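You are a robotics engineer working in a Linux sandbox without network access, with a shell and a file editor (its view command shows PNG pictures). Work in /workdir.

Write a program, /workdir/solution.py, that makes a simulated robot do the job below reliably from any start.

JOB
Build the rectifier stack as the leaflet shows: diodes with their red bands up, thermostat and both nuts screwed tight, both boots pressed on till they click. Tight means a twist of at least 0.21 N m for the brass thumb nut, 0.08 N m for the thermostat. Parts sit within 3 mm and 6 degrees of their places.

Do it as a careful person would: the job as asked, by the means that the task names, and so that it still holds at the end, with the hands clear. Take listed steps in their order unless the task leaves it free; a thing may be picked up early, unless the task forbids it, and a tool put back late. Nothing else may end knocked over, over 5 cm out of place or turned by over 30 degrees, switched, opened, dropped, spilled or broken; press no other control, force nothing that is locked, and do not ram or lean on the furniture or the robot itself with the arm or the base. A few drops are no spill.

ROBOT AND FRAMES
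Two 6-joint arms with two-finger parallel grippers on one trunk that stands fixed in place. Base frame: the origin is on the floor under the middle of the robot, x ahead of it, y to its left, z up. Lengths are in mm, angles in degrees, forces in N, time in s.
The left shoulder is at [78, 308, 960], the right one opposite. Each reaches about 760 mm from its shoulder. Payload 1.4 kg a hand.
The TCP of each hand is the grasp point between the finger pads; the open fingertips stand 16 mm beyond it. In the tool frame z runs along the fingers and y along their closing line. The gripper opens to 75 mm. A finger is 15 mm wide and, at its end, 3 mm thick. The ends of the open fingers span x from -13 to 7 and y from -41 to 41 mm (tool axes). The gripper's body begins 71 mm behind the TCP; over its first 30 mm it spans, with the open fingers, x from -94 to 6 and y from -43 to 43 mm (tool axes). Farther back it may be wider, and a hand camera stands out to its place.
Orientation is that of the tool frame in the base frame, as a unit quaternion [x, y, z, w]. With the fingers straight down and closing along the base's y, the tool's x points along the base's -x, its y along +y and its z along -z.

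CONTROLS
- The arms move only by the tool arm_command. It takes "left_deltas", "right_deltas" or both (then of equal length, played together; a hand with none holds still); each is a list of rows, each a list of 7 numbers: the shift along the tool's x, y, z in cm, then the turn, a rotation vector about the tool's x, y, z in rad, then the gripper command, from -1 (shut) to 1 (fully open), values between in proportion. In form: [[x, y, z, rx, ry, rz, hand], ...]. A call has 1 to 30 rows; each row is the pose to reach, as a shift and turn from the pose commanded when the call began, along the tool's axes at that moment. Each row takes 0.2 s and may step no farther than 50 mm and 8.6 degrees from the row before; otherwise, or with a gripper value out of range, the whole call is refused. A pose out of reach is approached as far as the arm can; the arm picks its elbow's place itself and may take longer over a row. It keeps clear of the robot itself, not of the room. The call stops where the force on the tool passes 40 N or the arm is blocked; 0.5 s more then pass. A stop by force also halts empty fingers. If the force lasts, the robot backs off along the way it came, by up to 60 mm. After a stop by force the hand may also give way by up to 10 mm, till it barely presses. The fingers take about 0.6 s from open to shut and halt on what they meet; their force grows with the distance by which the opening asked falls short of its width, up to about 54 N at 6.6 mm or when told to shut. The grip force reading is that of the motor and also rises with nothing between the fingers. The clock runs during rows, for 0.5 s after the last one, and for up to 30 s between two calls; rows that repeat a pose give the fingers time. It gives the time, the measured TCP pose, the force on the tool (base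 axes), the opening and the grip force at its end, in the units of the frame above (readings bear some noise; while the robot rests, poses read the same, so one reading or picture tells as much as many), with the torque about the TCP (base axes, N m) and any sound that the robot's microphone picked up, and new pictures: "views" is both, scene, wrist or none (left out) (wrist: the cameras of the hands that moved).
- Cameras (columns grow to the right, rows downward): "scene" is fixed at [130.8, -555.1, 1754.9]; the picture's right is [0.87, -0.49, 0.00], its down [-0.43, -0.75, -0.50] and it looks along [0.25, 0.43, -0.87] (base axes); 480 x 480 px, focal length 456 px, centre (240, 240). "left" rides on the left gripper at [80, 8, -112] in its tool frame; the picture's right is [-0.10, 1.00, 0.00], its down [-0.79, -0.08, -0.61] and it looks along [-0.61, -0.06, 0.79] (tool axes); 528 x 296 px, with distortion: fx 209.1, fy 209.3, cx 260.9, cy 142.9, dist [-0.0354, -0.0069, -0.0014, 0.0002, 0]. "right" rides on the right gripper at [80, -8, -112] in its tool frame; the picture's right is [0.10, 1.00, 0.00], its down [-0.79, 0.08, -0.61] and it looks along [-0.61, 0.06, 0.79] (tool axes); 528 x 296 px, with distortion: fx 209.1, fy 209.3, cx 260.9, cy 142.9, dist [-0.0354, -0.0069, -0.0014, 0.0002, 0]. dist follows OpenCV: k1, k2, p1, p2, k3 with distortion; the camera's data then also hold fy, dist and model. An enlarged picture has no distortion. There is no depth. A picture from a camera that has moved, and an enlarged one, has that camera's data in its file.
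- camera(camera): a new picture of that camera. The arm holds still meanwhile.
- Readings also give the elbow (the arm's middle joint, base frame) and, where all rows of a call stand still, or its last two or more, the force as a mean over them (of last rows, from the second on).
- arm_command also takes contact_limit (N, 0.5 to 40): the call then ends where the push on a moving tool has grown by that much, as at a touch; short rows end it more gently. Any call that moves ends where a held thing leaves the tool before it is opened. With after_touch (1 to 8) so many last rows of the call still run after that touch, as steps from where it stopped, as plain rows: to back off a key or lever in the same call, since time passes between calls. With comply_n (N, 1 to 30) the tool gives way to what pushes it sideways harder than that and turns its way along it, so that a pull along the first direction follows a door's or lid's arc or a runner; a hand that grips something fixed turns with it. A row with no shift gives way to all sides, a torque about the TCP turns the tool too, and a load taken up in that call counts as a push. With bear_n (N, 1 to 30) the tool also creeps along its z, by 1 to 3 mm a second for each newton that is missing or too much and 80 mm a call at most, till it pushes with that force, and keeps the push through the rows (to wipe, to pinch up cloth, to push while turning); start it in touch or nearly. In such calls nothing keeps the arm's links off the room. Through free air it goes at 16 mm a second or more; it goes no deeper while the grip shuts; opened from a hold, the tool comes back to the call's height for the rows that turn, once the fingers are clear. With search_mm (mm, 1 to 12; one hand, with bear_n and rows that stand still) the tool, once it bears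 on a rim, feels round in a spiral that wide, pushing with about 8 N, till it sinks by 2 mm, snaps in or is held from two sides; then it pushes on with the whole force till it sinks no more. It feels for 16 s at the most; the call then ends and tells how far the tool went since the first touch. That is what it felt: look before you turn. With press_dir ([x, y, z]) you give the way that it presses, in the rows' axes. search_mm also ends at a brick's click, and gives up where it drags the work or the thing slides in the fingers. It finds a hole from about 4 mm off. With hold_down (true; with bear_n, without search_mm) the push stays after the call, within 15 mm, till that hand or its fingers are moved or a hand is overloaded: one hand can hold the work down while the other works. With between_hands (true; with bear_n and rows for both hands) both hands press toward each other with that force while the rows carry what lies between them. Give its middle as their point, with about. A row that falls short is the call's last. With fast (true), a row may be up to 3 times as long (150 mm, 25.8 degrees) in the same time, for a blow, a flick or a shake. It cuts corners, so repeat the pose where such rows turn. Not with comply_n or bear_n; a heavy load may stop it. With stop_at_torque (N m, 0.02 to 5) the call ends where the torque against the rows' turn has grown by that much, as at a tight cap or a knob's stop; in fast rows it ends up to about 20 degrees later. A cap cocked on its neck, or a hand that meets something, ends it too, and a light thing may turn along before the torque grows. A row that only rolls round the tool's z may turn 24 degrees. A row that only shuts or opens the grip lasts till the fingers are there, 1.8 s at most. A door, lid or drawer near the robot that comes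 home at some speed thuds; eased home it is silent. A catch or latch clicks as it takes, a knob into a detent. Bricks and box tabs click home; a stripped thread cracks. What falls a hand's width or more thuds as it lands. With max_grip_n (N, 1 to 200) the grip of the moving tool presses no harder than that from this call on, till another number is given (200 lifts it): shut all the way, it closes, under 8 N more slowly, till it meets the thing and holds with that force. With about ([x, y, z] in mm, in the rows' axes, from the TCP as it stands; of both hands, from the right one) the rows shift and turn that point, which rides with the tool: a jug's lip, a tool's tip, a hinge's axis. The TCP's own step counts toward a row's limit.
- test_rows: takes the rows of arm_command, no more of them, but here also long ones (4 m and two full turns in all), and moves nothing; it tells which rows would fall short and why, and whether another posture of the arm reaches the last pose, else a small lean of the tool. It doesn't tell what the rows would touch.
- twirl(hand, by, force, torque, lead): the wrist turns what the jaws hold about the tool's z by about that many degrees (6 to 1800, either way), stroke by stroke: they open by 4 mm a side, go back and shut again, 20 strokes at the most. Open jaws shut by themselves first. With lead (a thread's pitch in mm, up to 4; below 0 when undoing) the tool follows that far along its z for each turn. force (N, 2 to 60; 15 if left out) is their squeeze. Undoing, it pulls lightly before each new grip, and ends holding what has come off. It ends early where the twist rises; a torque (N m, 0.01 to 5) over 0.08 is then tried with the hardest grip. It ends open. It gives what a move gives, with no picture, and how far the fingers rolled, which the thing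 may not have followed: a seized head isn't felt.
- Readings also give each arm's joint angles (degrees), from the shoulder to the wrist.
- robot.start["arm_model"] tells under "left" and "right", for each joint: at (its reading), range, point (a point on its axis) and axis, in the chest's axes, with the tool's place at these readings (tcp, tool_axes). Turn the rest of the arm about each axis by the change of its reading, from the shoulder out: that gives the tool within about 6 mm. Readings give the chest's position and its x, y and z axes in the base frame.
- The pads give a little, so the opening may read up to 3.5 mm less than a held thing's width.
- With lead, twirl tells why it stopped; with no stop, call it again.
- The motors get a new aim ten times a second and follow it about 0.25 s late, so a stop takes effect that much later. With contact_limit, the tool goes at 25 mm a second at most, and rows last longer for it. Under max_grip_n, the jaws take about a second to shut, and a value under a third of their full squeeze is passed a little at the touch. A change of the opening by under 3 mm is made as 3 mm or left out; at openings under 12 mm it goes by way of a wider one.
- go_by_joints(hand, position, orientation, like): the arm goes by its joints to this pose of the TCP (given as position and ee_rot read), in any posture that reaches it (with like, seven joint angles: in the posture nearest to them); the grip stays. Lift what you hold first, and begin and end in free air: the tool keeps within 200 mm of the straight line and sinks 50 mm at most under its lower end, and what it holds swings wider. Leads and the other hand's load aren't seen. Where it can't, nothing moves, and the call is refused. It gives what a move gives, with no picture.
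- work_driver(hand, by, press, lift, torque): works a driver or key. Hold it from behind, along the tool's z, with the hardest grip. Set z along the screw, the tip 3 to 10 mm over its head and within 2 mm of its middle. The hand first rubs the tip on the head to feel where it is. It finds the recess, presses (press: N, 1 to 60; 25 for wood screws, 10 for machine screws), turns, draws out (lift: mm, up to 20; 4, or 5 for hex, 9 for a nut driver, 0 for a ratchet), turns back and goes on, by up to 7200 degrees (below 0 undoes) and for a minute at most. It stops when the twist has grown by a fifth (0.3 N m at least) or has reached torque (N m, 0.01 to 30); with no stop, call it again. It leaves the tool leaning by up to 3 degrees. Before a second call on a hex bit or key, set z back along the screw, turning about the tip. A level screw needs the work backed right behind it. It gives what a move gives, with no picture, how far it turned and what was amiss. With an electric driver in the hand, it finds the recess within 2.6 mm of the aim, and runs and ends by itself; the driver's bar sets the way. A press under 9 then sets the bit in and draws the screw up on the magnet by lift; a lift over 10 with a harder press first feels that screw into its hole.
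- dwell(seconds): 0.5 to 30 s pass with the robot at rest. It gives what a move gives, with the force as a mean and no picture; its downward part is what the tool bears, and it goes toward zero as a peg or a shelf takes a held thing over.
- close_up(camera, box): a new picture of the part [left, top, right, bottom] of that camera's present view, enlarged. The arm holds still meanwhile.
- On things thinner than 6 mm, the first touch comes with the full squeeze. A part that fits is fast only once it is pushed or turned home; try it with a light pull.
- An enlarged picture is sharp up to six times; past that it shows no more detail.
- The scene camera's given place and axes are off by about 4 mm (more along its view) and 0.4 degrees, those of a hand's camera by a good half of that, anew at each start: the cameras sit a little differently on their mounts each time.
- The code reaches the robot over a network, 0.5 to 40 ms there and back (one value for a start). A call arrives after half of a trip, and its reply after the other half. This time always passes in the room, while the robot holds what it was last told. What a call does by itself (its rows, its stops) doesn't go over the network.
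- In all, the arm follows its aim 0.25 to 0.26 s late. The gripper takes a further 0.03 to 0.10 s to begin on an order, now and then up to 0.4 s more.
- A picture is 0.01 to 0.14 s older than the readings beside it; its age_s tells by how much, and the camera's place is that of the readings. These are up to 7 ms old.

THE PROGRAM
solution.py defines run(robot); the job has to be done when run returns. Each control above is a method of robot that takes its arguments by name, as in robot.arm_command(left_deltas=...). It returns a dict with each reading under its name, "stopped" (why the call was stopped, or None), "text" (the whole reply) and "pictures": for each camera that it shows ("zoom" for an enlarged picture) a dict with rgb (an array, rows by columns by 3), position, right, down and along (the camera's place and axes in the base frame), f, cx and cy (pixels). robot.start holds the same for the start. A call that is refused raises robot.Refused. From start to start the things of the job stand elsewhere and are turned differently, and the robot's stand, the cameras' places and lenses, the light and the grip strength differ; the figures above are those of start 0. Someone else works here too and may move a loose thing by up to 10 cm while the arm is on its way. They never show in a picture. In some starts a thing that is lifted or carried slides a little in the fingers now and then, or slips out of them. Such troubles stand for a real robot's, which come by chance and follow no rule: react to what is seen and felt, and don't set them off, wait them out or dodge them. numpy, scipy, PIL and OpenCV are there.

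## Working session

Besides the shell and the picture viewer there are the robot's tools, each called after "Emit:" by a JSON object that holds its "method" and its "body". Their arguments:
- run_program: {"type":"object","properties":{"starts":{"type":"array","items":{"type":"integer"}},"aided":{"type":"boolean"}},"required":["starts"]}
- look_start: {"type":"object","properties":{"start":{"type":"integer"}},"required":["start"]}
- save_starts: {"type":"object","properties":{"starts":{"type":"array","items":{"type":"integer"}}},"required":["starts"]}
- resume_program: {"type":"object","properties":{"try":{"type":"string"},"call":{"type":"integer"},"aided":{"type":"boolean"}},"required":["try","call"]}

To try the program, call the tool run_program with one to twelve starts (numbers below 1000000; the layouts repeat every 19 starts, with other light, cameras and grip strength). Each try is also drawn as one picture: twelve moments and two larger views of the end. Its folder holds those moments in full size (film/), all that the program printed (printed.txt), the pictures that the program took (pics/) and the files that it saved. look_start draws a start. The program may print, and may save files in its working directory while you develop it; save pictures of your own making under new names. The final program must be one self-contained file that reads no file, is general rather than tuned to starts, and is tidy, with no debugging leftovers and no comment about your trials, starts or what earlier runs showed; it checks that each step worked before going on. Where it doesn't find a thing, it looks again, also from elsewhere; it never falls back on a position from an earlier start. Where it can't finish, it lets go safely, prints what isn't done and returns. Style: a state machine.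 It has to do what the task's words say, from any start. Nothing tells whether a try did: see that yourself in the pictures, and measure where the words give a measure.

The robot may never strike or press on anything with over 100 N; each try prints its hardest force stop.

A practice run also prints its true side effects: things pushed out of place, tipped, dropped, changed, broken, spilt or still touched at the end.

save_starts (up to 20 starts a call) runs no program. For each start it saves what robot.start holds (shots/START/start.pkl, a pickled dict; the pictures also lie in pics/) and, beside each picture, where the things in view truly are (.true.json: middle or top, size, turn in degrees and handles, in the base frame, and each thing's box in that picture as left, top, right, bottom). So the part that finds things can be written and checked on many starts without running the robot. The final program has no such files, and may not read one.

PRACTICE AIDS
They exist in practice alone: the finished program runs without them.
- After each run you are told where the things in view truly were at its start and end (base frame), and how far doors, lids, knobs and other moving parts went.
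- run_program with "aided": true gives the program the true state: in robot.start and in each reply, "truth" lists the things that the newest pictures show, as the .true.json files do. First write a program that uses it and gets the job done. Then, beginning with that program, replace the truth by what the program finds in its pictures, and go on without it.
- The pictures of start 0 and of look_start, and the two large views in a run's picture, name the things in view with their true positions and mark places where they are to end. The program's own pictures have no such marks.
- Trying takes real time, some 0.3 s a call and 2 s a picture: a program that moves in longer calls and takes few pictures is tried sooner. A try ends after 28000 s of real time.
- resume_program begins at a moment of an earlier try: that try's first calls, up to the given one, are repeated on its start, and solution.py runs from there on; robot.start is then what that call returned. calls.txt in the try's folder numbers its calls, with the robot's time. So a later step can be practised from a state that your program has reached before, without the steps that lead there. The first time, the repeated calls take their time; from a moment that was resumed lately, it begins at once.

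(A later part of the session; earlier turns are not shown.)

```bash
cd /workdir/dev; sed -n 420,900p job.py
```

```text
            return self.give_up('no grasp was found for the %s' % part.kind.name)
        others = [thing for thing in scene.of(part.kind) if not thing.built]
        return State.CHOOSE_PART if self.tries['no way'] % len(others) else State.SURVEY

    def inspect(self):
        """Go over the part, and set the grasp by a close look."""
        arm, move, part = self.arm, self.move, self.part
        arm.opening = move.grip.opening
        hover, then = arm.over(move.tool, HOVER), State.RAKE if move.purpose == 'rake' else State.GRASP
        blind = DECK.hides((hover @ arm.model.mount)[:3, 3], part.corners).any()
        seen, self.just_seen = self.just_seen and (blind or max(np.divide(apart(arm.tool, hover), (40, 20))) < 1), False
        if not seen:
            arm.opening = FULL_GAP if blind else arm.opening
            self.travel(arm, plan_look(self.scene, arm, part) if blind else hover)
            before = Thing(part.kind, part.T)
            if not self.look_at(arm, part):
                self.banned.append(move.tool)
                return State.SEARCH
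            if part.kind.radius and not (part.lying and move.grip.carries):
                tool = shifted(move.tool, part.middle - before.middle)
            else:
                tool = part.T @ inv(before.T) @ move.tool
            distance, angle = apart(tool, move.tool)
            if distance > 12 or angle > 25 or np.isinf(self.scene.hand_cost(arm, tool[None], move.grip.opening, [part], 25)[0]):
                self.just_seen = True
                return State.PLAN
            move.tool = tool
        if seen or blind:
            arm.opening = move.grip.opening
            self.travel(arm, arm.over(move.tool, HOVER))
        return then

    def search(self):
        """Look round the place where the part was last, from three sides."""
        arm, part, scene = self.arm, self.part, self.scene
        if not self.again('search', 14):
            return self.give_up('the %s could not be made out' % part.kind.name)
        views, middle = [arm.picture()], part.middle
        azimuth = np.degrees(np.arctan2(*(middle - arm_base(arm.hand))[1::-1])) * arm.side
        radius = reach(arm.hand, middle)
        arm.opening = 0
        for by in (-14, 14):
            self.travel(arm, polar_pose(arm.hand, np.clip(azimuth + by, -55, 70), np.clip(radius - 110, 240, 450), 930, 7))
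            views.append(arm.picture(grow=4))
        scene.things.remove(part)
        known = list(scene.things)
        self.find(views, [part.kind], middle[:2] - 170, middle[:2] + 170)
        found = [thing for thing in scene.of(part.kind) if thing not in known]
        if not found:
            self.part = None
            return State.SURVEY
        self.part = min(found, key=lambda thing: np.linalg.norm(thing.middle - middle))
        if np.linalg.norm(self.part.middle - middle) > 10:
            self.banned = []
        return State.PLAN if self.sited else State.SITE_BASE

    def rake(self):
        """Draw the part nearer under a fingertip, which the wrist bears down."""
        arm, part, tool = self.arm, self.part, shifted(self.move.tool, self.seems * UP)
        shift = (self.move.target[:3, 3] - part.T[:3, 3]) * (1, 1, 0)
        pressing = [arm.model.nodded(shifted(tool, share * shift), 6) for share in np.linspace(0, 1, 5)]
        if not arm.line(tool, 8) and not arm.line(pressing[0], 4):
            arm.run(arm.rows(pressing, 4))
            arm.line(shifted(tool, shift), 4)
            part.T = shifted(part.T, shift)
        return self.drawn(0)

    def grasp(self):
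        """Come down round the part, feeling for what it lies on where the fingertips go that low, and grip it."""
        arm, move, part, tool = self.arm, self.move, self.part, shifted(self.move.tool, self.seems * UP)
        tips = apply(inv(part.T) @ move.tool, PAD_END)[:, 2].min()
        arm.lags, feel = [], abs(tips) < 1 and not part.lying
        for height, step in ((5, 10),) + (((-1.5, 4), (-4, 2.5)) if feel else ((0, 4),)):
            if height > -2:
                arm.note_lag()
            missed = arm.line(arm.toward(shifted(tool, height * UP)), step)
            over = arm.tool[2, 3] - tool[2, 3]
            expected = shifted(tool, np.clip(over, min(height, 0), max(height, 0)) * UP)
            missed = missed or apart(arm.tool, expected)[0] > 4 + max(height, 0) / 2
            if missed or height < 0 and over > height + 2.5 and not part.on_rib:
                break
        if part.kind.radius is None:
            squeezes = [HARDEST_N]
        else:
            squeezes = [GENTLE_N] if move.purpose == 'drag' else [GENTLE_N, FIRM_N] if part.lying else [FIRM_N]
        if missed or not all(self.fits_grip(arm.grip(0, max_grip_n=squeeze)) for squeeze in squeezes):
            self.banned.append(move.tool)
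            self.let_go(arm, move.grip.opening)
            return State.PLAN if len(self.banned) % 2 else State.SEARCH
        arm.hold = shifted(inv(move.tool) @ part.T, -apply(inv(tool), arm.tool[:3, 3]) * (1, 0, 1))
        if move.purpose == 'drag':
            return State.DRAG
        if arm.rise(30, 8) or not self.fits_grip(arm.gap):
            raise Trouble('the %s did not come up' % part.kind.name)
        return State.CARRY

    def fits_grip(self, gap):
        return -5 < gap - self.move.grip.width < 3.5 + self.move.grip.play

    def drag(self):
        arm, move, part = self.arm, self.move, self.part
        shift = (move.target[:3, 3] - part.T[:3, 3]) * (1, 1, 0)
        start, turn = arm.tool, yaw_between(part.T, move.target) if part.kind is BAR_REST else 0
        arm.line(turned(shifted(arm.aim, shift + (start[2, 3] - arm.aim[2, 3] + 0.5) * UP), move.target[:3, 3], turn), 6)
        part.T = shifted(part.T, (arm.tool[:3, 3] - start[:3, 3]) * (1, 1, 0))
        return self.drawn(move.grip.opening)

    def drawn(self, opening):
        """Let go of a part that was slid. Its rest may have come along, so the table is to be mapped anew after this step."""
        self.map_stale |= self.part.kind in ON_RESTS
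        self.let_go(self.arm, opening)
        self.banned = []
        return State.SEARCH

    def carry(self):
        arm, move, part = self.arm, self.move, self.part
        self.look_in_hand(arm.picture(Thing(part.kind, arm.tool @ arm.hold).corners, margin=10))
        if move.purpose != 'build':
            return State.SET_DOWN
        self.ledges, self.rise = ledges(part.kind, self.place), LOOSE_RISE.get(part.kind, 0)
        self.laid = self.fastened = False
        tool, cost = self.best_spin(self.goal, self.approach_rise())
        if np.isinf(cost):
            move.target = None
            return State.SET_DOWN
        self.travel(arm, shifted(tool, self.approach_rise() * UP))
        arm.lags = []
        arm.note_lag()
        self.tries['tap'] = 0
        return State.ALIGN

    def best_spin(self, target, lift, near=None):
        """Of the tool poses that have the held part at a target, the best or the nearest to another, and its cost."""
        arm, part = self.arm, self.part
        any_spin = near is not None and part.kind.radius
        turns = pose(rot(np.radians(np.arange(360))[:, None] * UP)) if any_spin else spins(part.kind)
        tools = target @ turns @ inv(arm.hold)
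        if near is not None:
            tools = min(tools, key=lambda T: apart(T, near)[1])[None]
        opening, balls = self.move.grip.opening, hand_balls(arm.hand, self.move.grip.opening)
        sinks = Thing(part.kind, target).corners[:, 2].min() - (apply_all(tools, balls[:, :3])[..., 2] - balls[:, 3]).min(1)
        costs = self.scene.hand_cost(arm, shifted(tools, np.outer(np.maximum(sinks, 0) + 1.5, UP)), opening, [part], lift, 20)
        return tools[costs.argmin()], costs.min()

    def release_height(self, tool):
        """How far above a tool pose the fingers keep off what is below them."""
        balls = hand_balls(self.arm.hand, self.move.grip.width + 4)
        heights = np.arange(0, 16, 0.5)
        pts = apply(tool, balls[:, :3]) + heights[:, None, None] * UP
        return heights[np.argmax(self.scene.clearance(pts, balls[:, 3], [self.part]).min(1) > -0.3)]

    def set_down(self):
        """Put the held part on the table: where the move has it go, else at any free place."""
        arm, move, part = self.arm, self.move, self.part
        tool, cost = (None, np.inf) if move.target is None else self.best_spin(move.target, 30)
        if np.isinf(cost):
            poses, prices = relay_poses(self.scene, part, [Thing(BASE, T) for T in self.tow_way])
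            options = [(*self.best_spin(T, 30), price + np.linalg.norm(T[:2, 3] - (400, arm.tool[1, 3])) / 100)
                       for T, price in zip(poses, prices)]
            tool, cost, _ = min(options, key=lambda option: option[1] + option[2], default=(None, np.inf, 0))
        if np.isinf(cost):
            raise Trouble('there is no room to put down the %s' % part.kind.name)
        target = tool @ arm.hold
        self.travel(arm, shifted(tool, 30 * UP))
        self.look_in_hand(arm.picture(Thing(part.kind, arm.tool @ arm.hold).corners, margin=10))
        tool = self.best_spin(target, 30, tool)[0]
        tool = shifted(tool, self.release_height(tool) * UP)
        arm.lags = []
        for height, step in ((5, 10), (-0.7, 2.5)):
            arm.note_lag()
            if arm.line(arm.toward(shifted(tool, height * UP)), step):
                break
        part.T = settled(part.kind, target)
        self.let_go(arm, move.grip.opening)
        self.banned = []
        if self.base_lost:
            return State.SURVEY
        if not self.look_at(arm, part):
            return State.SEARCH
        return State.PLAN if self.sited else State.SITE_BASE

    # ---- states: building it in

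    def align(self):
        """Look at the held part and at what it goes on, and work out where the hand has it in its place."""
        arm, part, ledge = self.arm, self.part, self.ledges[0]
        if not self.fits_grip(arm.gap):
            raise Trouble('the %s slipped out' % part.kind.name)
        part.T = arm.tool @ arm.hold
        entry = self.goal[:3, 3] + np.outer((ledge, max(ledge - 25, 0)), UP)
        view, goal = self.look_at_place(arm, np.r_[part.corners, entry])
        self.look_in_hand(view)
        self.seated = self.best_spin(goal, ledge, arm.tool)[0]
        distance, angle = apart(arm.tool, shifted(self.seated, self.height() * UP))
        if (distance > 6 or angle > 4) and self.again('align', 8):
            self.hover(ledge + 9)
            return State.ALIGN
        return State.INSERT

    def height(self):
        """How far the hand is above where it has the part in its place."""
        return self.arm.tool[2, 3] - self.seated[2, 3]

    def posed(self, height, aside=(0, 0), roll=0.0, yaw=0.0):
        """The tool pose with the held part at a height above its place: beside it, rolled about its length, turned."""
        hold = self.arm.hold
        return self.seated @ hold @ pose(rot_z(np.radians(yaw)) @ rot_x(-np.radians(roll)), (*aside, height)) @ inv(hold)

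    def sink(self, tool, step):
        stopped = self.arm.line(self.arm.toward(tool), step)
        if stopped:
            raise Trouble(stopped)

    def hover(self, *place):
        """Take the held part to a pose in free air."""
        tool = self.posed(*place)
        self.sink(tool, 6)
        distance, angle = apart(self.arm.tool, tool)
        if distance > 9 or angle > 4:
            raise Trouble('the %s is caught' % self.part.kind.name)
        self.arm.note_lag()

    def sinks_to(self, height, aside):
        """Lower the held part; False if the hand stays above or is pushed back, as the part may tip in the fingers."""
        self.sink(self.posed(height, aside), 2)
        return self.height() < height + 2.5 and not (self.arm.force[2] > 8 and self.again('pushed back', 6))

    def wiggle(self, ledge):
        """Work a long part over the sleeves: rolled, so that they meet the low sides of its holes first."""
        arm, k = self.arm, np.arange(60)
        way = max((1, -1), key=lambda way: min(arm.model.slack(self.posed(ledge + 4, roll=11 * way), arm.gap), 15))
        self.hover(ledge + 4, (0, 2.5 * way), 11 * way)
        sway = ramp(k, 59, 50)[:, None] * np.c_[3.5 * np.sin(0.487 * k), way * (5 * np.cos(0.785 * k) - 2), np.sin(0.338 * k)]
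        heights, rolls = ledge + np.interp(k, (0, 44, 59), (1.8, -2.6, -7)), 11 * way * ramp(k, 56, 40)
        stopped = arm.run([arm.model.command(arm.toward(self.posed(height, (x, y), roll, yaw)))
                           for height, roll, (x, y, yaw) in zip(heights, rolls, sway)])
        if stopped:
            raise Trouble(stopped)

    def insert(self):
        """Try the part on the next ledge, each time a little elsewhere, till it goes past."""
        arm, part, ledge = self.arm, self.part, self.ledges[0]
        depths = (5, 9) if part.kind in (COLLAR, WASHER) else (5,)
        sight = unit(SIGHT @ arm.hold[:3, :3] * (1, 1, 0))
        for _ in range(3 if part.kind.radius else 1):
            if not self.again('tap', 15 if part.kind.radius else 3):
                raise Trouble('the %s does not go on' % part.kind.name)
            count = max(self.tries['tap'] - 2, 0) * bool(part.kind.radius)
            aside = np.sqrt(count) * (0.65 * np.cos(2.4 * count) * sight + 0.4 * np.sin(2.4 * count) * np.cross(UP, sight))[:2]
            if part.kind.radius is None and len(self.ledges) == 1:
                self.wiggle(ledge)
                past = self.height() < ledge - 2
            else:
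                self.hover(ledge + 3, aside)
                past = all(self.sinks_to(ledge - depth, aside) for depth in depths)
            if past and part.kind.radius is None:
                goal = self.seated @ arm.hold
                self.look_in_hand(arm.picture(Thing(part.kind, arm.tool @ arm.hold).corners, margin=8))
                past = rise_of(part.kind, part.T, goal) < ledge - 2.5
            if past:
                self.ledges.pop(0)
                self.seated, self.tries['tap'] = self.posed(0, aside), 0
                if not self.ledges:
                    return State.LOWER
                break
        self.hover(self.ledges[0] + 7)
        return State.ALIGN

    def lower(self):
        """Take the part down till it rests or is held up, and let go of it."""
        arm, part = self.arm, self.part
        end = max(self.release_height(self.seated), LOOSE_RISE.get(part.kind, 0) - 0.5)
        start = self.height()
        for height in np.linspace(start, end, int(max(start - end, 0) / 9) + 2)[1:] if start > end else ():
            self.sink(self.posed(height), 4)
            if self.height() > height + 3:
                break
        entry = entry_rise(part.kind, self.place)
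        if part.kind.radius and self.height() > max(entry - 10, end + 5) and self.again('held up', 3):
            self.ledges = [entry]
            self.hover(entry + 7)
            return State.ALIGN
        part.T, part.turned, self.laid = self.goal, 0.0, True
        self.let_go(arm, self.move.grip.width + 9, max(entry - self.height(), 30))
        return State.VERIFY

    def look_at_seat(self, arm, height):
        """Fit the part at its place, or up to a height over it; gives the fit, and how far above and beside the place it is."""
        part, steps = self.part, ledges(self.part.kind, self.place)
        view, goal = self.look_at_place(arm, np.r_[part.corners, part.corners + height * UP])
        search = partial(locate_part, [view], part.kind, others=self.scene.others(part), bred=2)
        fit = search(shifted(goal, self.rise * UP), (0.6, 0.6, 2, 1, 1, 0.4), reach=10)
        level = [shifted(goal, rise * UP) for rise in [0, 6] + steps]
        askew = hanging(goal, steps[0]) if part.kind.radius and height > steps[0] else []
        for guesses, tilt, enough in ((level, 5, 0.6), (askew, 10, 0.45)):
            if guesses and fit.merit < enough:
                wide = max((search(T, (1.5, 1.5, 5, tilt, tilt, 1), reach=30) for T in guesses), key=lambda f: f.merit)
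                fit = wide if wide.merit > fit.merit + 0.1 else fit
        return fit, rise_of(part.kind, fit.T, goal), np.linalg.norm((fit.T - goal)[:2, 3])

    def verify(self):
        """See how the part sits at its place, and choose what it still needs."""
        arm, part = self.arm, self.part
        if not self.again('verify', 12):
            return self.give_up('the %s does not sit right' % part.kind.name)
        part.T, part.place, part.built = self.goal, self.place, False
        least = 0.3 if self.laid and part.kind.radius else 0.5
        look = fit, rise, aside = self.look_at_seat(arm, 10)
        if fit.merit < least + 0.15 or rise > self.rise + 3 or aside > 3.5:
            arm.opening = FULL_GAP
            self.travel(arm, plan_look(self.scene, arm, part))
            second = self.look_at_seat(arm, entry_rise(part.kind, self.place) + 10 if part.kind.radius else 10)
            fit, rise, aside = max(second, look, key=lambda look: look[0].merit * min(look[0].count, 60))
        if fit.merit < least:
            return State.SEARCH
        if rise > LOOSE_RISE.get(part.kind, 0) + 3 or aside > 3.5 or fit.T[2, 2] < 0.96:
            part.T, self.banned = settled(part.kind, fit.T), []
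            return State.PLAN
        if self.fastened and rise > 3.5:
            self.fastened, part.turned = False, max(NUT_TRAVEL - rise, 0) * 360 / NUT_PITCH
        part.built, self.rise = True, rise
        if part.kind in LOOSE_RISE and not self.fastened:
            return State.SCREW if part.kind in TIGHT_NM else State.PRESS
        return self.next_step()

    def next_step(self):
        self.steps.pop(0)
        self.tries.clear()
        self.part = None
        for arm in self.arms:
            arm.shunned = []
        return State.SURVEY if self.map_stale else State.CHOOSE_PART

    def approach(self, arm, tool, grip):
        """Bring an empty hand over a pose at the part in its place; gives that pose as a fresh look has it."""
        if arm is None:
            raise Trouble('no hand gets at the %s' % self.part.kind.name)
        self.move, arm.opening = Move(arm, grip, tool, None, 'fasten', 0), grip.opening
        before = self.goal
        self.travel(arm, shifted(tool, HOVER * UP))
        return shifted(tool, self.look_at_place(arm, self.part.corners)[1][:3, 3] - before[:3, 3])

    def screw(self):
        """Turn the part stroke by stroke till it holds the twist asked for.

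        The first nut is only run down at first: tightened alone, it would tilt the stack.
        """
        part, kind = self.part, self.part.kind
        grip, tight = GRIPS[kind][0], TIGHT_NM[kind]
        arm, planned, half = plan_strokes(self.scene, self.arms, part, self.goal, grip.opening)
        centre = self.goal[:3, 3]
        tool = self.approach(arm, planned, grip)
        centre = centre + tool[:3, 3] - planned[:3, 3]

        def turn(first, last, step):
            angles = np.linspace(first, last, int(abs(last - first) / step) + 2)
            return [arm.model.command(shifted(turned(tool, centre, a), (1 + a / half / 2) * UP)) for a in angles]

        def angle():
            return yaw_between(tool, arm.aim)

        if arm.line(shifted(tool, UP), 8):
            raise Trouble('the hand met something on its way to the %s' % kind.name)
        for_now, stops = any(place is self.place for _, place in self.steps[1:]), 0
        limit = (NUT_TRAVEL - 0.6) * 360 / NUT_PITCH if for_now else part.turned + 3600
        while part.turned < limit - 10 and stops < 40:
            back = [arm.commanded] + turn(angle(), half, 20)
            openings = [grip.width + 9] * (len(back) + 2) + [0, 0]
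            arm.play(back + back[-1:] * 4, openings, fast=True, max_grip_n=SCREW_GRIP_N[kind])
            if not self.fits_grip(arm.gap):
                raise Trouble('the fingers missed the %s' % kind.name)
            end = max(half - (limit - part.turned), -half)
            stopped = arm.run(turn(half, end, 8)[1:], stop_at_torque=tight * min(0.7 + 0.08 * stops, 1.1))
            if stopped:
                arm.run(turn(angle(), angle() - 14, 4)[1:])
            part.turned += half - angle()
            stops += bool(stopped) or abs(arm.torque[2]) > tight
            if stops > 1 and abs(arm.torque[2]) > tight:
                break
        else:
            if not for_now:
                raise Trouble('the %s does not get tight' % kind.name)
        self.fastened, self.rise = True, 0.0
        self.let_go(arm, grip.width + 9, 30)
        return State.VERIFY

    def press(self):
        """Push the part down with the shut fingertips till it clicks."""
        arm, tool = plan_press(self.scene, self.arms, self.part)
        tool = self.approach(arm, tool, FINGERTIP)
        for height in np.arange(3, -14, -2.5):
            stopped = arm.line(shifted(tool, height * UP), 8 if height == 3 else 2.5)
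            self.fastened |= arm.heard('snap')
            if stopped or self.fastened or arm.tool[2, 3] - arm.aim[2, 3] > 9:
                break
        self.rise *= not self.fastened
        self.let_go(arm, 0, 45)
        return State.VERIFY

    def put_back(self):
        """See whether a bar's rest still stands where it stood, and slide it back if not."""
        scene = self.scene
        if not scene.of(BAR_REST) and self.again('rest', 2):
            self.part, self.banned = Thing(BAR_REST, self.place), []
            self.move = Move(self.arms[np.argmin(reaches(self.part.middle))], FINGERTIP, None, None, 'look', 0)
            scene.things.append(self.part)
            return State.SEARCH
        at_home = False
        for rest in scene.of(BAR_REST):
            home = min(self.place @ spins(BAR_REST), key=lambda T: apart(T, rest.T)[1])
            at_home = max(np.divide(apart(rest.T, home), (22, 12))) < 1
            move = not at_home and self.again('put back', 6) and plan_return(scene, self.arms, rest, home, self.banned)
            if move:
                self.part, self.move = rest, move
                return State.INSPECT
            scene.things.remove(rest)
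        if not at_home:
            print('Not done: the rest of a bar may be out of its place.')
        return self.next_step()

    # ---- states: trouble, and the end

    def give_up(self, reason):
        self.trouble = reason
        return State.FINISH

    def recover(self):
        """Get the hands free and clear, then find out where the part in work is."""
        if not self.again('recover', 8):
            return State.FINISH
        part = self.part
        if self.move:
            self.arm.shunned.append(self.arm.tool)
        for arm in self.arms:
            arm.model.least_elbow = EASY_ELBOW
            if arm.hold is not None:
                part.T = arm.tool @ arm.hold
                if self.fits_grip(arm.gap):
                    arm.line(shifted(arm.tool, 30 * UP), 6)
                    if self.move.purpose == 'build' and not self.base_lost and self.again('anew', 1):
                        return State.CARRY
                    self.move.target, self.move.purpose = None, 'relay'
                    return State.SET_DOWN
                arm.hold = None
            if arm.tool[2, 3] < 900:
                self.let_go(arm, self.move.grip.opening if part and self.move else arm.gap + 10, 45)
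        if part is None or self.move is None or self.base_lost:
            return State.SURVEY
        at_place = part.kind is self.steps[0][0] and np.linalg.norm(part.T[:2, 3] - self.goal[:2, 3]) < 12
        return State.VERIFY if at_place else State.SEARCH

    def finish(self):
        if self.steps:
            print('Stopped: %s.' % self.trouble)
            print('Not done: ' + ', '.join(dict.fromkeys(kind.name for kind, _ in self.steps)))
        else:
            print('The rectifier stack is built.')
        if self.move and self.arm.hold is not None:
            self.move.target = None
            self.step(State.SET_DOWN)
        for arm in self.arms:
            if arm.hold is not None:
                height = Thing(self.part.kind, arm.tool @ arm.hold).corners[:, 2].min() - TABLE_Z
                arm.line(shifted(arm.tool, -height * UP), 5, contact_limit=12)
                self.let_go(arm, self.move.grip.opening)
            self.park(arm)
        return State.DONE


def run(robot):
    Job(robot).run()
```

```bash
cd /workdir/dev; cat plan.py
```

```text
# ---------------------------------------------------------------------- grasps

HOVER = 38.0
STIFF = unit([-44, 0, -250])
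SIGHT = unit([-80, 0, 128])
LEVEL_VIEW_COST = {THERMOSTAT: 14, SLEEVE: 14, COLLAR: 14, WASHER: 14, NUT: 14, BLUE_BOOT: 10, RED_BOOT: 10, DIODE: 2}
PAD_END = np.array([[6.5, 0, 16], [-5.5, 0, 16]])


class Grip:
    """A family of grasps of one width: tool poses in the part's frame, and their costs."""

    def __init__(self, width, room, poses, costs=0.0, carries=True, sink=0.0, builds=True, play=0.0):
        self.width, self.opening, self.carries = width, min(width + play + 2 * room, FULL_GAP), carries
        self.poses = np.array(poses)
        self.costs = np.broadcast_to(costs, len(self.poses))
        self.sink, self.builds, self.play = sink, builds and carries, play


def round_grip(radius, *holds):
    """Across a round part, from all round in a plane through its axis.

    Each hold is a height on the axis and how far the fingertips reach past it; the first is the best.
    """
    turns = [tool_rot(0, a) for a in np.radians(np.arange(-180, 180, 5))]
    poses = [pose(R, (0, 0, z) - R @ (0.5, 0, 16 - past)) for z, past in holds for R in turns]
    return Grip(2 * radius, 7, poses, np.repeat(1.5 * np.arange(len(holds)), len(turns)))


def pinch(x, y, floor, heading, lean):
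    """The pose with the lowest corner of the fingertips over a point and at the height `floor`."""
    R = tool_rot(np.radians(heading), np.radians(lean))
    contact = R @ (0.5 + 4.5 * np.clip(lean / 25, -1, 1), 0, 16)
    return pose(R, (x - contact[0], y - contact[1], floor - (PAD_END @ R.T)[:, 2].min()))


def flat_grip(radius, floor):
    return spread_grip(2 * radius, 6, [(0, 0, 0, 0)], floor, range(-20, 60, 5), 0)


def spread_grip(width, room, places, floor, leans, cost, carries=True):
    """Pinches at (x, y, heading, cost) with each of the leans."""
    poses = [pinch(x, y, floor, heading, lean) for x, y, heading, _ in places for lean in leans]
    return Grip(width, room, poses, np.repeat([cost + place[3] for place in places], len(leans)), carries, max(-floor, 0))


def strip_grips(width, middle, free, headings, floors):
    """Across a long part: near its middle to carry it, farther out only to drag it."""
    near = [(middle + dx, 0, h, (1.5 * dx / free) ** 2) for dx in np.linspace(-1.5, 1.5, 7) * free for h in headings]
    far = [(x, 0, h, 0) for x in (-104, -85, -55, -30, 30, 55, 85, 104) for h in headings]
    return [spread_grip(width, 7, near, floor, range(-20, 55, 5), cost) for floor, cost in floors] + [
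        spread_grip(width, 7, far, floors[0][0], range(0, 55, 5), 1, False)]


def tilted_grip(width, top):
    """Across a tall block with one finger low on its side and the other just below its top edge."""
    poses, costs = [], []
    for roll in np.radians((-22, -17, -11, 11, 17, 22)):
        for lean in np.radians(range(0, 50, 5)):
            R = rot_x(roll) @ tool_rot(0, lean)
            low = PAD_END[(PAD_END @ R.T)[:, 2].argmin()]
            for x in (-12, 0, 12):
                poses.append(pose(R, np.array([x, 0, top / 2]) - R @ low))
                costs.append(1 + (roll / 0.25) ** 2 + (x / 14) ** 2)
    return Grip(width + 3, 7, poses, costs, builds=False)


def endwise_grip(length, radius):
    """From end to end of a round part that lies on its side."""
    turns = [rot_x(np.pi / 2) @ rot_x(roll) @ rot_z(yaw) @ tool_rot(0, np.radians(1))
             for roll in np.radians((-15, 0, 15)) for yaw in (0, np.pi)]
    return Grip(length, 9, [pose(R, (0, 0, length / 2) - R @ (0.5, 0, 19 - 0.75 * radius)) for R in turns], 3, builds=False)


def bar_grips(x):
    tab = [(x, y, h, -y / 20) for y in (-38, -55) for h in (90, -90)]
    return strip_grips(50, 0.15 * x, 14, (0, 180), ((0.2, 3), (-3, 1), (-6, 0))) + [
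        spread_grip(30, 6, tab, floor, range(0, 55, 5), cost, False) for floor, cost in ((0.2, 3), (-4, 2))]


FINGERTIP = Grip(0, 0, [], carries=False)
GRIPS = {
    LOWER_BAR: bar_grips(-TAB_X),
    UPPER_BAR: bar_grips(TAB_X),
    LOCATOR: strip_grips(54, 0, 40, (0,), ((0.6, 1), (-4, 0))) + [
        spread_grip(11, 9, [(s * DIODE_PITCH / 2, 0, 90, 0) for s in (-1, 1)], floor, range(20, 65, 5), cost)
        for floor, cost in ((0.6, 5), (-4, 4))],
    COOLER: strip_grips(54, 0, 16, (0,), ((2, 0),)) + [
        tilted_grip(54, 34),
        spread_grip(8.2, 5, [(s * 108.3, 0, 90, 0) for s in (-1, 1)], 4.8, range(10, 56, 3), 1, False)],
    DIODE: [round_grip(21, (16.5, 6.5), (17, 4))],
    SLEEVE: [round_grip(7, (26, 7), (29, 4))],
    COLLAR: [flat_grip(14, 0.8)],
    WASHER: [flat_grip(12, 0.2)],
    NUT: [round_grip(14.4, (9, 6), (9.5, 4))],
    THERMOSTAT: [round_grip(11, (14.6, 8), (14.6, 5)), endwise_grip(27, 11)],
    BLUE_BOOT: [round_grip(9.5, (13, 7.5), (13, 5)), endwise_grip(23, 9.5)],
    RED_BOOT: [round_grip(9.5, (13, 7.5), (13, 5)), endwise_grip(23, 9.5)],
    BAR_REST: [spread_grip(11.2, 8, [(RAIL_X, y, heading, 0) for heading in (90, -90) for y in (-45, -25, 25, 45)]
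                           + [(x, 0, 0, 0) for x in (-30, 0, 30)], 0.8, range(0, 60, 5), 0, False)],
}


def spins(kind):
    """The turns about a part's own axis that leave it the same."""
    count = 24 if kind.radius else 2 if kind in (LOCATOR, COOLER, BAR_REST) else 1
    return np.array([pose(rot_z(2 * np.pi * k / count)) for k in range(count)])


# ------------------------------------------------------------------- the table

ON_RESTS = (LOWER_BAR, UPPER_BAR, LOCATOR, WASHER)
FREE_REACH = 590.0


def drawn_in(arm, way, balls):
    """The same way, with the hand and its load kept near while the arm swings round: tall things stand farther out."""
    outer = (reach(arm.hand, apply_all(way, balls[:, :3])) + balls[:, 3]).max(1)
    outward = (way[:, :3, 3] - arm_base(arm.hand)) * (1, 1, 0) / reach(arm.hand, way[:, :3, 3])[:, None]
    limit = max(FREE_REACH, *outer[[0, -1]]) if np.linalg.norm(outward[-1] - outward[0]) < 0.12 else FREE_REACH
    inner = [way[0], *shifted(way, -np.maximum(outer - limit, 0)[:, None] * outward), way[-1]]
    legs = [(A, B, apart(A, B)[0]) for A, B in zip(inner, inner[1:])]
    return np.array([blend(A, B, t) for A, B, length in legs for t in np.arange(0, length, 25) / max(length, 1)] + inner[-1:])


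def outline_of_largest(mask):
    """The convex cover of a mask's largest broad patch."""
    broad = cv2.morphologyEx(mask.astype(np.uint8), cv2.MORPH_OPEN, np.ones((9, 9)))
    patches = cv2.findContours(broad, cv2.RETR_EXTERNAL, cv2.CHAIN_APPROX_SIMPLE)[0]
    if not patches:
        raise Trouble('the table was not made out')
    return cv2.fillConvexPoly(np.zeros_like(broad), cv2.convexHull(max(patches, key=cv2.contourArea)), 1) > 0


def distances(mask):
    """How far each cell of a map of the table is from the nearest marked one."""
    return MAP_CELL * cv2.distanceTransform((~mask).astype(np.uint8), cv2.DIST_L2, 5)


def cells_at(table, pts):
    """The values of a map of the table at some points."""
    j, i = np.moveaxis(np.round((pts[..., :2] - MAP_LOW) / MAP_CELL).astype(int), -1, 0)
    return table[np.clip(i, 0, len(table) - 1), np.clip(j, 0, table.shape[1] - 1)]


class Scene:
    """The known parts, and a map of how far each place is from anything else on the mat."""

    def __init__(self):
        self.things, self.rest_places = [], {}
        self.off_mat = self.open_mat = None

    def of(self, kind):
        return [thing for thing in self.things if thing.kind is kind]

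    @property
    def base(self):
        return self.of(BASE)[0]

    @property
    def loose(self):
        return [thing for thing in self.things if thing.kind in LOOSE_KINDS and not thing.built]

    def floors(self):
        """The heights on the stack at which a fallen part can come to lie."""
        layers = [thing for thing in self.things if thing.built and thing.kind.radius is None]
        top = max(layers, key=lambda thing: thing.T[2, 3], default=None)
        boxes = top.kind.shape.boxes[:2 if top.kind is COOLER else 1] if top else []
        return [TABLE_Z + PLATE_Z] + [top.T[2, 3] + box[5] for box in boxes]

    def add_washer_rest(self):
        """The washers lie side by side on the two ribs of a rest, which the fingers have to keep off."""
        washers = [thing.T[:3, 3] for thing in self.of(WASHER) if thing.on_rib]
        if len(washers) == 2 and abs(np.linalg.norm(washers[1] - washers[0]) - 2 * RIB_X) < 6:
            x, y, _ = washers[1] - washers[0]
            rest = Thing(WASHER_REST, pose(rot_z(np.arctan2(y, x)), np.r_[np.mean(washers, 0)[:2], TABLE_Z]))
            self.things = [thing for thing in self.things if thing.kind is not WASHER_REST] + [rest]

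    def rests_under(self, thing):
        return [rest for rest in self.of(WASHER_REST) if thing.on_rib and rest.beside(thing.middle) < 0]

    def others(self, *skip):
        """What can hide a part from a camera, as (shape, pose)."""
        return [(thing.kind.shape, thing.T) for thing in self.things if thing not in skip] + [(DECK, np.eye(4))]

    def move_base(self, T):
        for thing in self.things:
            if thing.built:
                thing.T = T @ thing.place
        self.base.T = T

    def outline_mat(self, views):
        mat = outline_of_largest(Chart(views, MAP_LOW, MAP_HIGH, MAP_CELL).layer('green', 0) > 0.35)
        self.off_mat = distances(mat) - distances(~mat)

    def on_mat(self, point):
        return cells_at(self.off_mat, point) < 20

    def map_mat(self, views):
        masks = [view.blocked for view in views]
        for view in views:
            cover = view.blocked.astype(np.uint8)
            for thing in self.things:
                for hull in thing.kind.shape.hulls():
                    px, depth = view.project(apply(thing.T, hull))
                    if depth.min() > 30:
                        outline = cv2.convexHull(np.clip(px, -4000, 4000).round().astype(np.int32))
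                        cv2.fillConvexPoly(cover, outline, 1)
                        cv2.polylines(cover, [outline], True, 1, int(10 * view.f / depth.mean()) + 1)
            view.blocked = cover > 0
        chart = Chart(views, MAP_LOW, MAP_HIGH, MAP_CELL)
        seen = chart.layer(None, 8) > 0.004
        taken = seen & (chart.layer('mat', 8) < 0.3) | (self.off_mat > 0)
        for bar in self.of(LOWER_BAR) + self.of(UPPER_BAR):
            if bar.kind not in self.rest_places:
                self.rest_places[bar.kind] = find_bar_rest(views, bar)
        for view, mask in zip(views, masks):
            view.blocked = mask
        cells = np.stack(np.meshgrid(*(MAP_LOW[k] + MAP_CELL * np.arange(chart.size[k]) for k in (0, 1)), 0), -1)[:, :, 0]
        for thing in self.things:
            if thing.kind in ON_RESTS and not thing.built:
                taken |= ~seen & (thing.beside(cells) < 8)
        taken[[0, -1]], taken[:, [0, -1]] = True, True
        self.open_mat = distances(taken)

    def mat_room(self, pts):
        return cells_at(self.open_mat, pts)

    def clearance(self, pts, radii, skip, far=12.0):
        """How far balls are from the table and the parts, up to `far`."""
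        radii = np.broadcast_to(radii, pts.shape[:-1])
        room = np.minimum(pts[..., 2] - radii - TABLE_Z, far)
        for things, top in (([self.base], STUD_TOP), ([t for t in self.things if t.kind is not BASE], None)):
            things = [thing for thing in things if thing not in skip]
            top = TABLE_Z + top if top else max([thing.corners[:, 2].max() for thing in things], default=0)
            low = pts[..., 2] - radii < top + far
            p, r, least = pts[low], radii[low], room[low]
            for thing in things:
                corners = thing.corners
                a, b = corners.min(0) - far, corners.max(0) + far
                near = np.flatnonzero((p[:, 0] + r > a[0]) & (p[:, 0] - r < b[0]) & (p[:, 1] + r > a[1]) & (p[:, 1] - r < b[1]))
                least[near] = np.minimum(least[near], thing.clearance(p[near]) - r[near])
            room[low] = least
        return room

    def floor_room(self, pts, skip):
        """How far places on the table are from the parts and, unless they are as high as the rests, from anything else."""
        room = np.where(pts[..., 2] > TABLE_Z + REST_Z - 4, 99, self.mat_room(pts))
        for thing in self.things:
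            if thing not in skip and not thing.built:
                room = np.minimum(room, thing.beside(pts))
        return room

    def hand_cost(self, arm, tools, opening, skip, lift=HOVER, easy_lean=28):
        """What speaks against the hand being at each of the tool poses; infinite where it can't be."""
        cost = np.full(tools.shape[:-2], np.inf)
        askew = np.abs(tools[..., 2, 1]) * (opening > 0)
        ok = (tools[..., 2, 2] < -0.25) & (askew < 0.4)
        above = shifted(tools[ok], lift * UP + 10 * AHEAD * (tools[ok][:, :1, 3] < 230))
        spare = np.minimum(arm.model.slack(tools[ok], opening), arm.model.slack(above, opening))
        ok[ok] = spare > 1
        T, spare = tools[ok], spare[spare > 1]
        balls = hand_balls(arm.hand, opening)
        tips = balls[:, 2] > 0
        rooms = np.zeros((len(T), 5))
        for k in range(0, len(T), 3000):
            pts = apply_all(T[k:k + 3000], balls[:, :3])
            room = self.clearance(pts, balls[:, 3], skip)
            low = np.where(pts[:, tips, 2] < TABLE_Z + 14, self.mat_room(pts[:, tips]), 12)
            low = np.minimum(low + 2, self.clearance(pts[:, tips] + 5 * UP, balls[tips, 3], skip))
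            camera = np.where(pts[:, -1, 2] < TABLE_Z + 30, self.mat_room(pts[:, -1]), 20)
            overhang = np.where(pts[..., 0] > 300, cells_at(self.off_mat, pts) + balls[:, 3], -99)
            rooms[k:k + 3000] = np.c_[room[:, tips].min(1), room[:, ~tips].min(1), low.min(1), camera, -overhang.max(1)]
        lean = np.degrees(np.arccos(np.clip(T[:, 2, :3] @ STIFF, -1, 1)))
        tip_room, hand_room, low_room, camera_room, edge_room = rooms.T
        posture = (lean / easy_lean) ** 2 + 10 * askew[ok] ** 2 + 3 * ramp(spare, 16, 0) ** 2 + 0.3 * ramp(spare, 50, 0)
        nearness = (3 * ramp(hand_room, 10, 2) ** 2 + 4 * ramp(low_room, 5, 0)
                    + 8 * ramp(camera_room, 18, 8) + 8 * ramp(edge_room, 5, -35))
        cost[ok] = np.where((tip_room > -0.6) & (hand_room > 2.5), posture + nearness, np.inf)
        for other in arm.shunned:
            squares = (T - other) ** 2
            cost[ok] += 5 * np.exp(-squares[:, :2, 3].sum(1) / 1600 - squares[:, :3, :3].sum((1, 2)) / 0.4)
        return cost

    def route(self, arm, tool, load=None):
        """Commands that go up, across and down to a pose, clear of everything."""
        opening = max(arm.gap, arm.opening)
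        balls = hand_balls(arm.hand, opening)
        if load:
            outline = np.r_[footprint(load.kind), np.vstack(load.kind.shape.hulls())]
            balls = np.r_[balls, np.c_[apply(arm.hold, outline), np.zeros(len(outline))]]
        way = drawn_in(arm, arm.arc(tool, int(np.clip(max(np.divide(apart(arm.aim, tool), (15, 6))), 4, 40))), balls)
< truncated lines 295-414 >
... much chance to the costs of the places to put it down.
    """
    kind = thing.kind
    options = [(arm, grip) for arm in arms for grip in GRIPS[kind]]
    owner = [(arm, grip, G) for arm, grip in options for G in grip.poses]
    extra = np.concatenate([np.where(fits_part(arm, kind, grip), grip.costs, np.inf) for arm, grip in options])
    aslant = np.array([not grip.builds or kind.radius is None and grip.width < 50 for _, grip, _ in owner])
    carries = np.array([grip.carries for _, grip, _ in owner])

    def costs(poses, rise=HOVER, putting=True, easy_lean=28):
        """Cost by pose, grasp and spin. Fingers that stand beyond the part's underside let go that much higher."""
        frames = (np.array(poses)[:, None] @ spins(kind))[:, None]
        return np.concatenate([scene.hand_cost(arm, shifted(frames @ grip.poses[:, None], putting * grip.sink * UP),
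                                               grip.opening, [thing], rise, easy_lean) for arm, grip in options], 1)

    picks = costs([thing.T], putting=False)[0] + extra[:, None]
    tools = (thing.T @ spins(kind)) @ np.array([G for _, _, G in owner])[:, None]
    for rest in scene.rests_under(thing):
        picks += 40 * ramp(np.abs(tools[..., :3, 1] @ rest.T[:3, 1]), 0.3, 0.9) ** 2
    picks += dislike(tools, banned)
    pick = picks.min(1)

    def move(g, target, purpose, cost):
        return Move(*owner[g][:2], tools[g, picks[g].argmin()], target, purpose, cost)

    best = None
    if not np.isfinite(pick).any():
        return best
    if goal is not None:
        level = 2 * ramp(np.array([G[2, :3] @ SIGHT for _, _, G in owner]), -0.55, 0.05) * LEVEL_VIEW_COST.get(kind, 7)
        finish = np.where(carries, costs([goal], lift, True, 20)[0].min(1) + np.where(aslant, 20, 0) + level, np.inf)
        g = (pick + finish).argmin()
        if np.isfinite(pick[g] + finish[g]):
            best = move(g, goal, 'build', pick[g] + finish[g])
            if best.cost < 8:
                return best
    poses, prices = relay_poses(scene, thing, keep_clear)
    relays = len(poses)
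    if kind.radius is None:
        poses += drag_poses(scene, thing)
    if not poses:
        return best
    table = np.vstack([costs(poses[k:k + 12]).min(2) for k in range(0, len(poses), 12)])
    regrasp = np.where([grip.sink > 0 for _, grip, _ in owner], np.inf, extra)
    prices = np.r_[prices, np.ones(len(poses) - relays)] + 4 + stir * np.random.default_rng(stir).random(len(poses))
    onward = np.zeros(len(poses))
    if goal is not None:
        rest = finish
        for _ in range(3):
            onward = (table + regrasp + rest).min(1)
            relayed = (table + (prices + onward)[:, None])[:relays].min(0, initial=np.inf)
            rest = np.minimum(finish, np.where(carries, relayed, np.inf))
    onward[relays:] = np.minimum(onward, np.min(reaches(np.array(poses)[:, :3, 3]), 0) / 5)[relays:]
    total = pick + table + (prices + onward)[:, None]
    total[:relays, ~carries] = np.inf
    p, g = np.unravel_index(total.argmin(), total.shape)
    if np.isfinite(total[p, g]) and (best is None or total[p, g] < best.cost):
        best = move(g, poses[p], 'relay' if p < relays else 'drag', total[p, g])
    return best


def plan_draw(scene, arm, thing, grip, tools, costs, purpose):
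    """The moves that draw a part toward an arm from the best of some tool poses."""
    costs = costs + scene.hand_cost(arm, tools, grip.opening, [thing], 25)
    tool, moves = tools[costs.argmin()], []
    for target in drag_poses(scene, thing) if np.isfinite(costs.min()) else ():
        shift = target[:3, 3] - thing.T[:3, 3]
        gain = reach(arm.hand, thing.middle) - reach(arm.hand, thing.middle + shift)
        if gain > 0.7 * np.linalg.norm(shift) and np.linalg.norm(shift) < 110:
            way = scene.hand_cost(arm, shifted(tool, np.outer((0.33, 0.67, 1), shift)), grip.opening, [thing], 25)
            moves.append(Move(arm, grip, tool, target, purpose, costs.min() - gain / 10 + way.max() / 2))
    return moves


def cheapest(moves):
    return min((move for move in moves if np.isfinite(move.cost)), key=lambda move: move.cost, default=None)


def plan_pinch(scene, arms, thing):
    """How to draw a round part nearer, pinched in whichever way it lies; None if there is no way."""
    kind, moves = thing.kind, []
    if kind.radius is None:
        return None
    size = np.hypot(kind.radius, kind.height / 2 + 2) if thing.lying else kind.radius
    grip = Grip(2 * kind.radius, 6, [], carries=False, play=2 * (size - kind.radius))
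    low, top = thing.corners[:, 2].min(), thing.corners[:, 2].max()
    shorts, highest = ((-6, -3, 0), low + kind.radius - 5) if thing.lying else ((-3, 0, 3), max(top - 10, low + 1))
    options = np.array(list(product(shorts, np.linspace(low + 0.8, highest, 6), range(-24, 25, 8), range(30, 68))))
    for arm in arms:
        out = unit((thing.middle - arm_base(arm.hand)) * (1, 1, 0))
        heading = np.degrees(np.arctan2(out[1], out[0]))
        tools = np.array([pinch(*(thing.middle - short * out)[:2], floor, heading + turn, lean)
                          for short, floor, turn, lean in options])
        endwise = thing.lying * np.abs(tools[:, :3, 1] @ thing.T[:3, 2])
        costs = options[:, 0] + 4 * (options[:, 1] - low) / (top - low) + 3 * endwise
        moves += plan_draw(scene, arm, thing, grip, tools, costs, 'drag')
    return cheapest(moves)


def rake_spots(thing):
    """Where a fingertip can bear on a part: on a round one's top, or in a long one's holes."""
    if thing.kind.radius:
        return [np.r_[thing.middle[:2], thing.corners[:, 2].max() - 0.5]]
    return apply(thing.T, grid((-STUD_X, STUD_X), (0,), thing.kind.shape.boxes[0][5] - 1.5))


def plan_rake(scene, arms, thing):
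    """How to draw a part nearer under a fingertip; None if there is no way."""
    moves = []
    for arm, spot in product(arms, rake_spots(thing)):
        balls, out = hand_balls(arm.hand, 0), unit((spot - arm_base(arm.hand)) * (1, 1, 0))
        tools = pose(np.array([tool_rot(np.arctan2(out[1], out[0]) + turn, lean) @ rot_z(roll) for turn in (-0.25, 0, 0.25)
                               for lean in np.radians(range(20, 76, 3)) for roll in np.radians(range(-100, 101, 10))]))
        low = apply_all(tools, balls[:, :3])[..., 2] - balls[:, 3]
        tools[:, :3, 3] = spot + 3 * out - 16 * tools[:, :3, 2] * (1, 1, 0) - low[:, balls[:, 2] > 12].min(1)[:, None] * UP
        clear = (thing.clearance(apply_all(tools, balls[:, :3])) - balls[:, 3])[:, balls[:, 2] < 0].min(1) > 0
        costs = np.where(clear, 20 * thing.lying * np.abs(tools[:, 2, 0]), np.inf)
        moves += plan_draw(scene, arm, thing, FINGERTIP, tools, costs, 'rake')
    return cheapest(moves)


def plan_return(scene, arms, rest, home, banned):
    """How to slide a rest back to where it stood; None if there is no way."""
    grip, moves = GRIPS[BAR_REST][0], []
    grasps = (spins(BAR_REST)[:, None] @ grip.poses).reshape(-1, 4, 4)
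    for arm in arms:
        costs = sum(scene.hand_cost(arm, blend(rest.T, home, t) @ grasps, grip.opening, [rest], 25) for t in (0, 0.5, 1))
        costs += dislike(rest.T @ grasps, banned)
        moves.append(Move(arm, grip, rest.T @ grasps[costs.argmin()], home, 'drag', costs.min()))
    return cheapest(moves)


def plan_strokes(scene, arms, thing, seated, opening):
    """An arm, a grasp of a screw at its seat, and how many degrees the hand can turn either way from there."""
    grip, best = GRIPS[thing.kind][0], (np.inf, None, None, 0)
    angles = np.arange(0, 360, 5)
    for arm in arms:
        for lean in (10, 0, 20):
            G = min(grip.poses, key=lambda G: apart(G, pose(tool_rot(0, np.radians(lean))))[1])
            tools = np.array([seated @ pose(rot_z(a)) @ G for a in np.radians(angles)])
            costs = np.where(arm.model.slack(tools) > 8, scene.hand_cost(arm, tools, opening, [thing]), np.inf)
            for half in range(4, 16):
                means = np.mean([np.roll(costs, k) for k in range(-half, half + 1)], 0) + 40 / half + abs(lean - 10) / 10
                if means.min() < best[0]:
                    best = (means.min(), arm, tools[means.argmin()], 5 * half)
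    return best[1:]


def plan_look(scene, arm, thing):
    """A tool pose over a part from which the camera sees much of it."""
    (x, y, _), height = thing.middle, thing.corners[:, 2].max() + (25 if thing.kind.radius else 70)
    tools = np.array([pinch(max(x, 200), y, height, *angles) for angles in product(range(0, 360, 15), (-35, -20, -5, 10))])
    costs = scene.hand_cost(arm, tools, FULL_GAP, [thing], 20)
    for k in np.flatnonzero(np.isfinite(costs)):
        view = View(arm.lens, tools[k] @ arm.model.mount)
        costs[k] += 15 * (hidden(view.eye, thing.corners, scene.others(thing)) | ~view.shows(thing.corners)).mean()
    return tools[costs.argmin()] if np.isfinite(costs).any() else arm.aim


def plan_press(scene, arms, thing):
    """An arm and the pose in which its shut fingertips touch the top of a part."""
    tools = np.array([thing.T @ pinch(0, 0, thing.kind.height, *angles) for angles in product(range(0, 360, 15), (0, 10, 20))])
    costs = np.array([scene.hand_cost(arm, shifted(tools, -8 * UP), 0, [thing], HOVER + 8, 8) for arm in arms])
    k, g = np.unravel_index(costs.argmin(), costs.shape)
    return (arms[k], tools[g]) if np.isfinite(costs[k, g]) else (None, None)


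# --------------------------------------------------------------------- the job


def seat(x=0.0, y=0.0, z=0.0):
    return pose(None, (x, y, PLATE_Z + z))


def on_studs(kind, z):
    return [(kind, seat(side * STUD_X, 0, z)) for side in (-1, 1)]


NUTS = on_studs(NUT, 49)
STEPS = ([(THERMOSTAT, seat(0, PIN_Y))] + on_studs(SLEEVE, 0) + [(LOWER_BAR, seat()), (LOCATOR, seat(z=4))]
         + [(DIODE, seat(k * DIODE_PITCH, 0, 4)) for k in (0, -1, 1)] + [(UPPER_BAR, seat(z=24)), (COOLER, seat(z=28))]
         + on_studs(COLLAR, 38) + on_studs(WASHER, 46) + NUTS + NUTS[:1]
         + [(BLUE_BOOT, seat(-TAB_X, POST_Y, 4)), (RED_BOOT, seat(TAB_X, POST_Y, 28))])


def entry_rise(kind, place):
    """How far above its place a part first meets what it goes over or into."""
    if kind is THERMOSTAT:
        return 8.0
    if kind is DIODE:
        return 6.0
    if kind in (BLUE_BOOT, RED_BOOT):
        return POST_TOP - 4
    return STUD_TOP - place[2, 3]


# ------------------------------------------------------------- towing the base

TRAIL = 260.0
BASE_RIM = np.r_[grid(np.linspace(-120, 120, 17), (-70, 70), 0), grid((-120, 120), np.linspace(-55, 55, 8), 0)]


def towed(T, side, shift):
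    """The poses of the base while one stud is pulled along a line and the rest trails after it."""
    stud, tail = apply(T, [(side * STUD_X, 0, 0), (side * (STUD_X - TRAIL), 0, 0)])
    count = int(np.linalg.norm(shift) / 15) + 1
    poses = []
    for _ in range(count):
        stud = stud + shift / count
        along = unit(stud - tail)
        tail = stud - TRAIL * along
        poses.append(pose(rot_z(np.arctan2(side * along[1], side * along[0])), stud - STUD_X * along))
    return poses


def far_approaches(scene, arms):
    """For each part that only a leaning hand gets at: the low balls of the hand in some grasps, and their costs."""
    found = []
    for thing in scene.loose:
        if min(reaches(thing.middle)) < 480 and thing.middle[0] > 230:
            continue
        balls, costs = [], []
        for arm in arms:
            for grip in GRIPS[thing.kind]:
                tools = (thing.T @ spins(thing.kind))[:, None] @ grip.poses[fits_part(arm, thing.kind, grip)]
                tools = tools.reshape(-1, 4, 4)
                cost = scene.hand_cost(arm, tools, grip.opening, scene.things) + (0 if grip.carries else 6)
                hand = hand_balls(arm.hand, grip.opening)
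                hand = hand[(hand[:, 2] < -30) | (hand[:, 2] > 14)]
                for k in np.flatnonzero(cost < min(cost.min(initial=np.inf) + 5, 20))[::2]:
                    balls.append(np.c_[apply(tools[k], hand[:, :3]), hand[:, 3]])
                    costs.append(cost[k])
        if costs:
            keep = np.linspace(0, len(costs) - 1, min(len(costs), 40)).astype(int)
            found.append((np.array(balls)[keep], np.array(costs)[keep] - min(costs)))
    return found


def reaches(point):
    return [reach(hand, point) for hand in SIDE]


def site_cost(T, approaches):
    """What speaks against building with the base at pose T."""
    cost = 0.0
    for x, y, weight in ((-STUD_X, 0, 1), (STUD_X, 0, 1), (0, PIN_Y, 0.5), (-TAB_X, POST_Y, 0.3), (TAB_X, POST_Y, 0.3)):
        point = apply(T, [x, y, 0])
        near, far = sorted(reaches(point))
        cost += weight * ((max(near - 455, 0) / 20) ** 2 + (max(far - 500, 0) / 60) ** 2 + (max(250 - point[0], 0) / 15) ** 2)
    for balls, costs in approaches:
        room = (BASE.shape.distance(apply(inv(T), balls[..., :3])) - balls[..., 3]).min(1)
        cost += min((costs + 3 * ramp(room, 25, 10) + 30 * ramp(room, 10, -5)).min(), 30)
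    return cost


def plan_tow(scene, arms):
    """The first pull (stud, shift) toward a better site, the poses on the whole way there, and the parts in that way."""
    base = scene.base
    approaches = far_approaches(scene, arms)
    small = [thing for thing in scene.loose if thing.kind.radius and thing.kind not in ON_RESTS]
    middles = np.array([thing.middle * (1, 1, 0) + (TABLE_Z + 20) * UP for thing in small]).reshape(-1, 3)
    sizes = np.array([np.hypot(thing.kind.radius, thing.lying * thing.kind.height / 2) for thing in small])
    gaps = BASE.shape.distance(apply(inv(base.T), middles)) - sizes
    best = (site_cost(base.T, approaches), None, [], [])
    for shift in grid(np.arange(-200, 1, 20), np.arange(-125, 126, 25), 0):
        for sides in ((1,), (-1,), (1, -1), (-1, 1)):
            if np.linalg.norm(shift) < 30:
                continue
            way = [base.T]
            for side in sides:
                stud = [side * STUD_X, 0, 0]
                way += towed(way[-1], side, shift + apply(base.T, stud) - apply(way[-1], stud))
            rim = apply_all(np.array(way), BASE_RIM).reshape(-1, 3)
            moved = base.beside(rim)
            room = scene.floor_room(rim[moved > 6], small + [base])
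            if (room < np.minimum(0.25 * moved[moved > 6], 14)).any():
                continue
            left = BASE.shape.distance(apply_all(np.array([inv(T) for T in way]), middles)) - sizes
            crowded = (left.min(0) < np.minimum(gaps - 4, 16)) | (left[-1] < np.minimum(gaps - 4, 28))
            cost = 1.5 * len(sides) + 2.0 * crowded.sum() + np.linalg.norm(shift) / 200
            if cost < best[0]:
                cost += site_cost(way[-1], approaches)
            if cost < best[0]:
                best = (cost, (sides[0], shift), way, [thing for thing, yes in zip(small, crowded) if yes])
    return best[1:]
```

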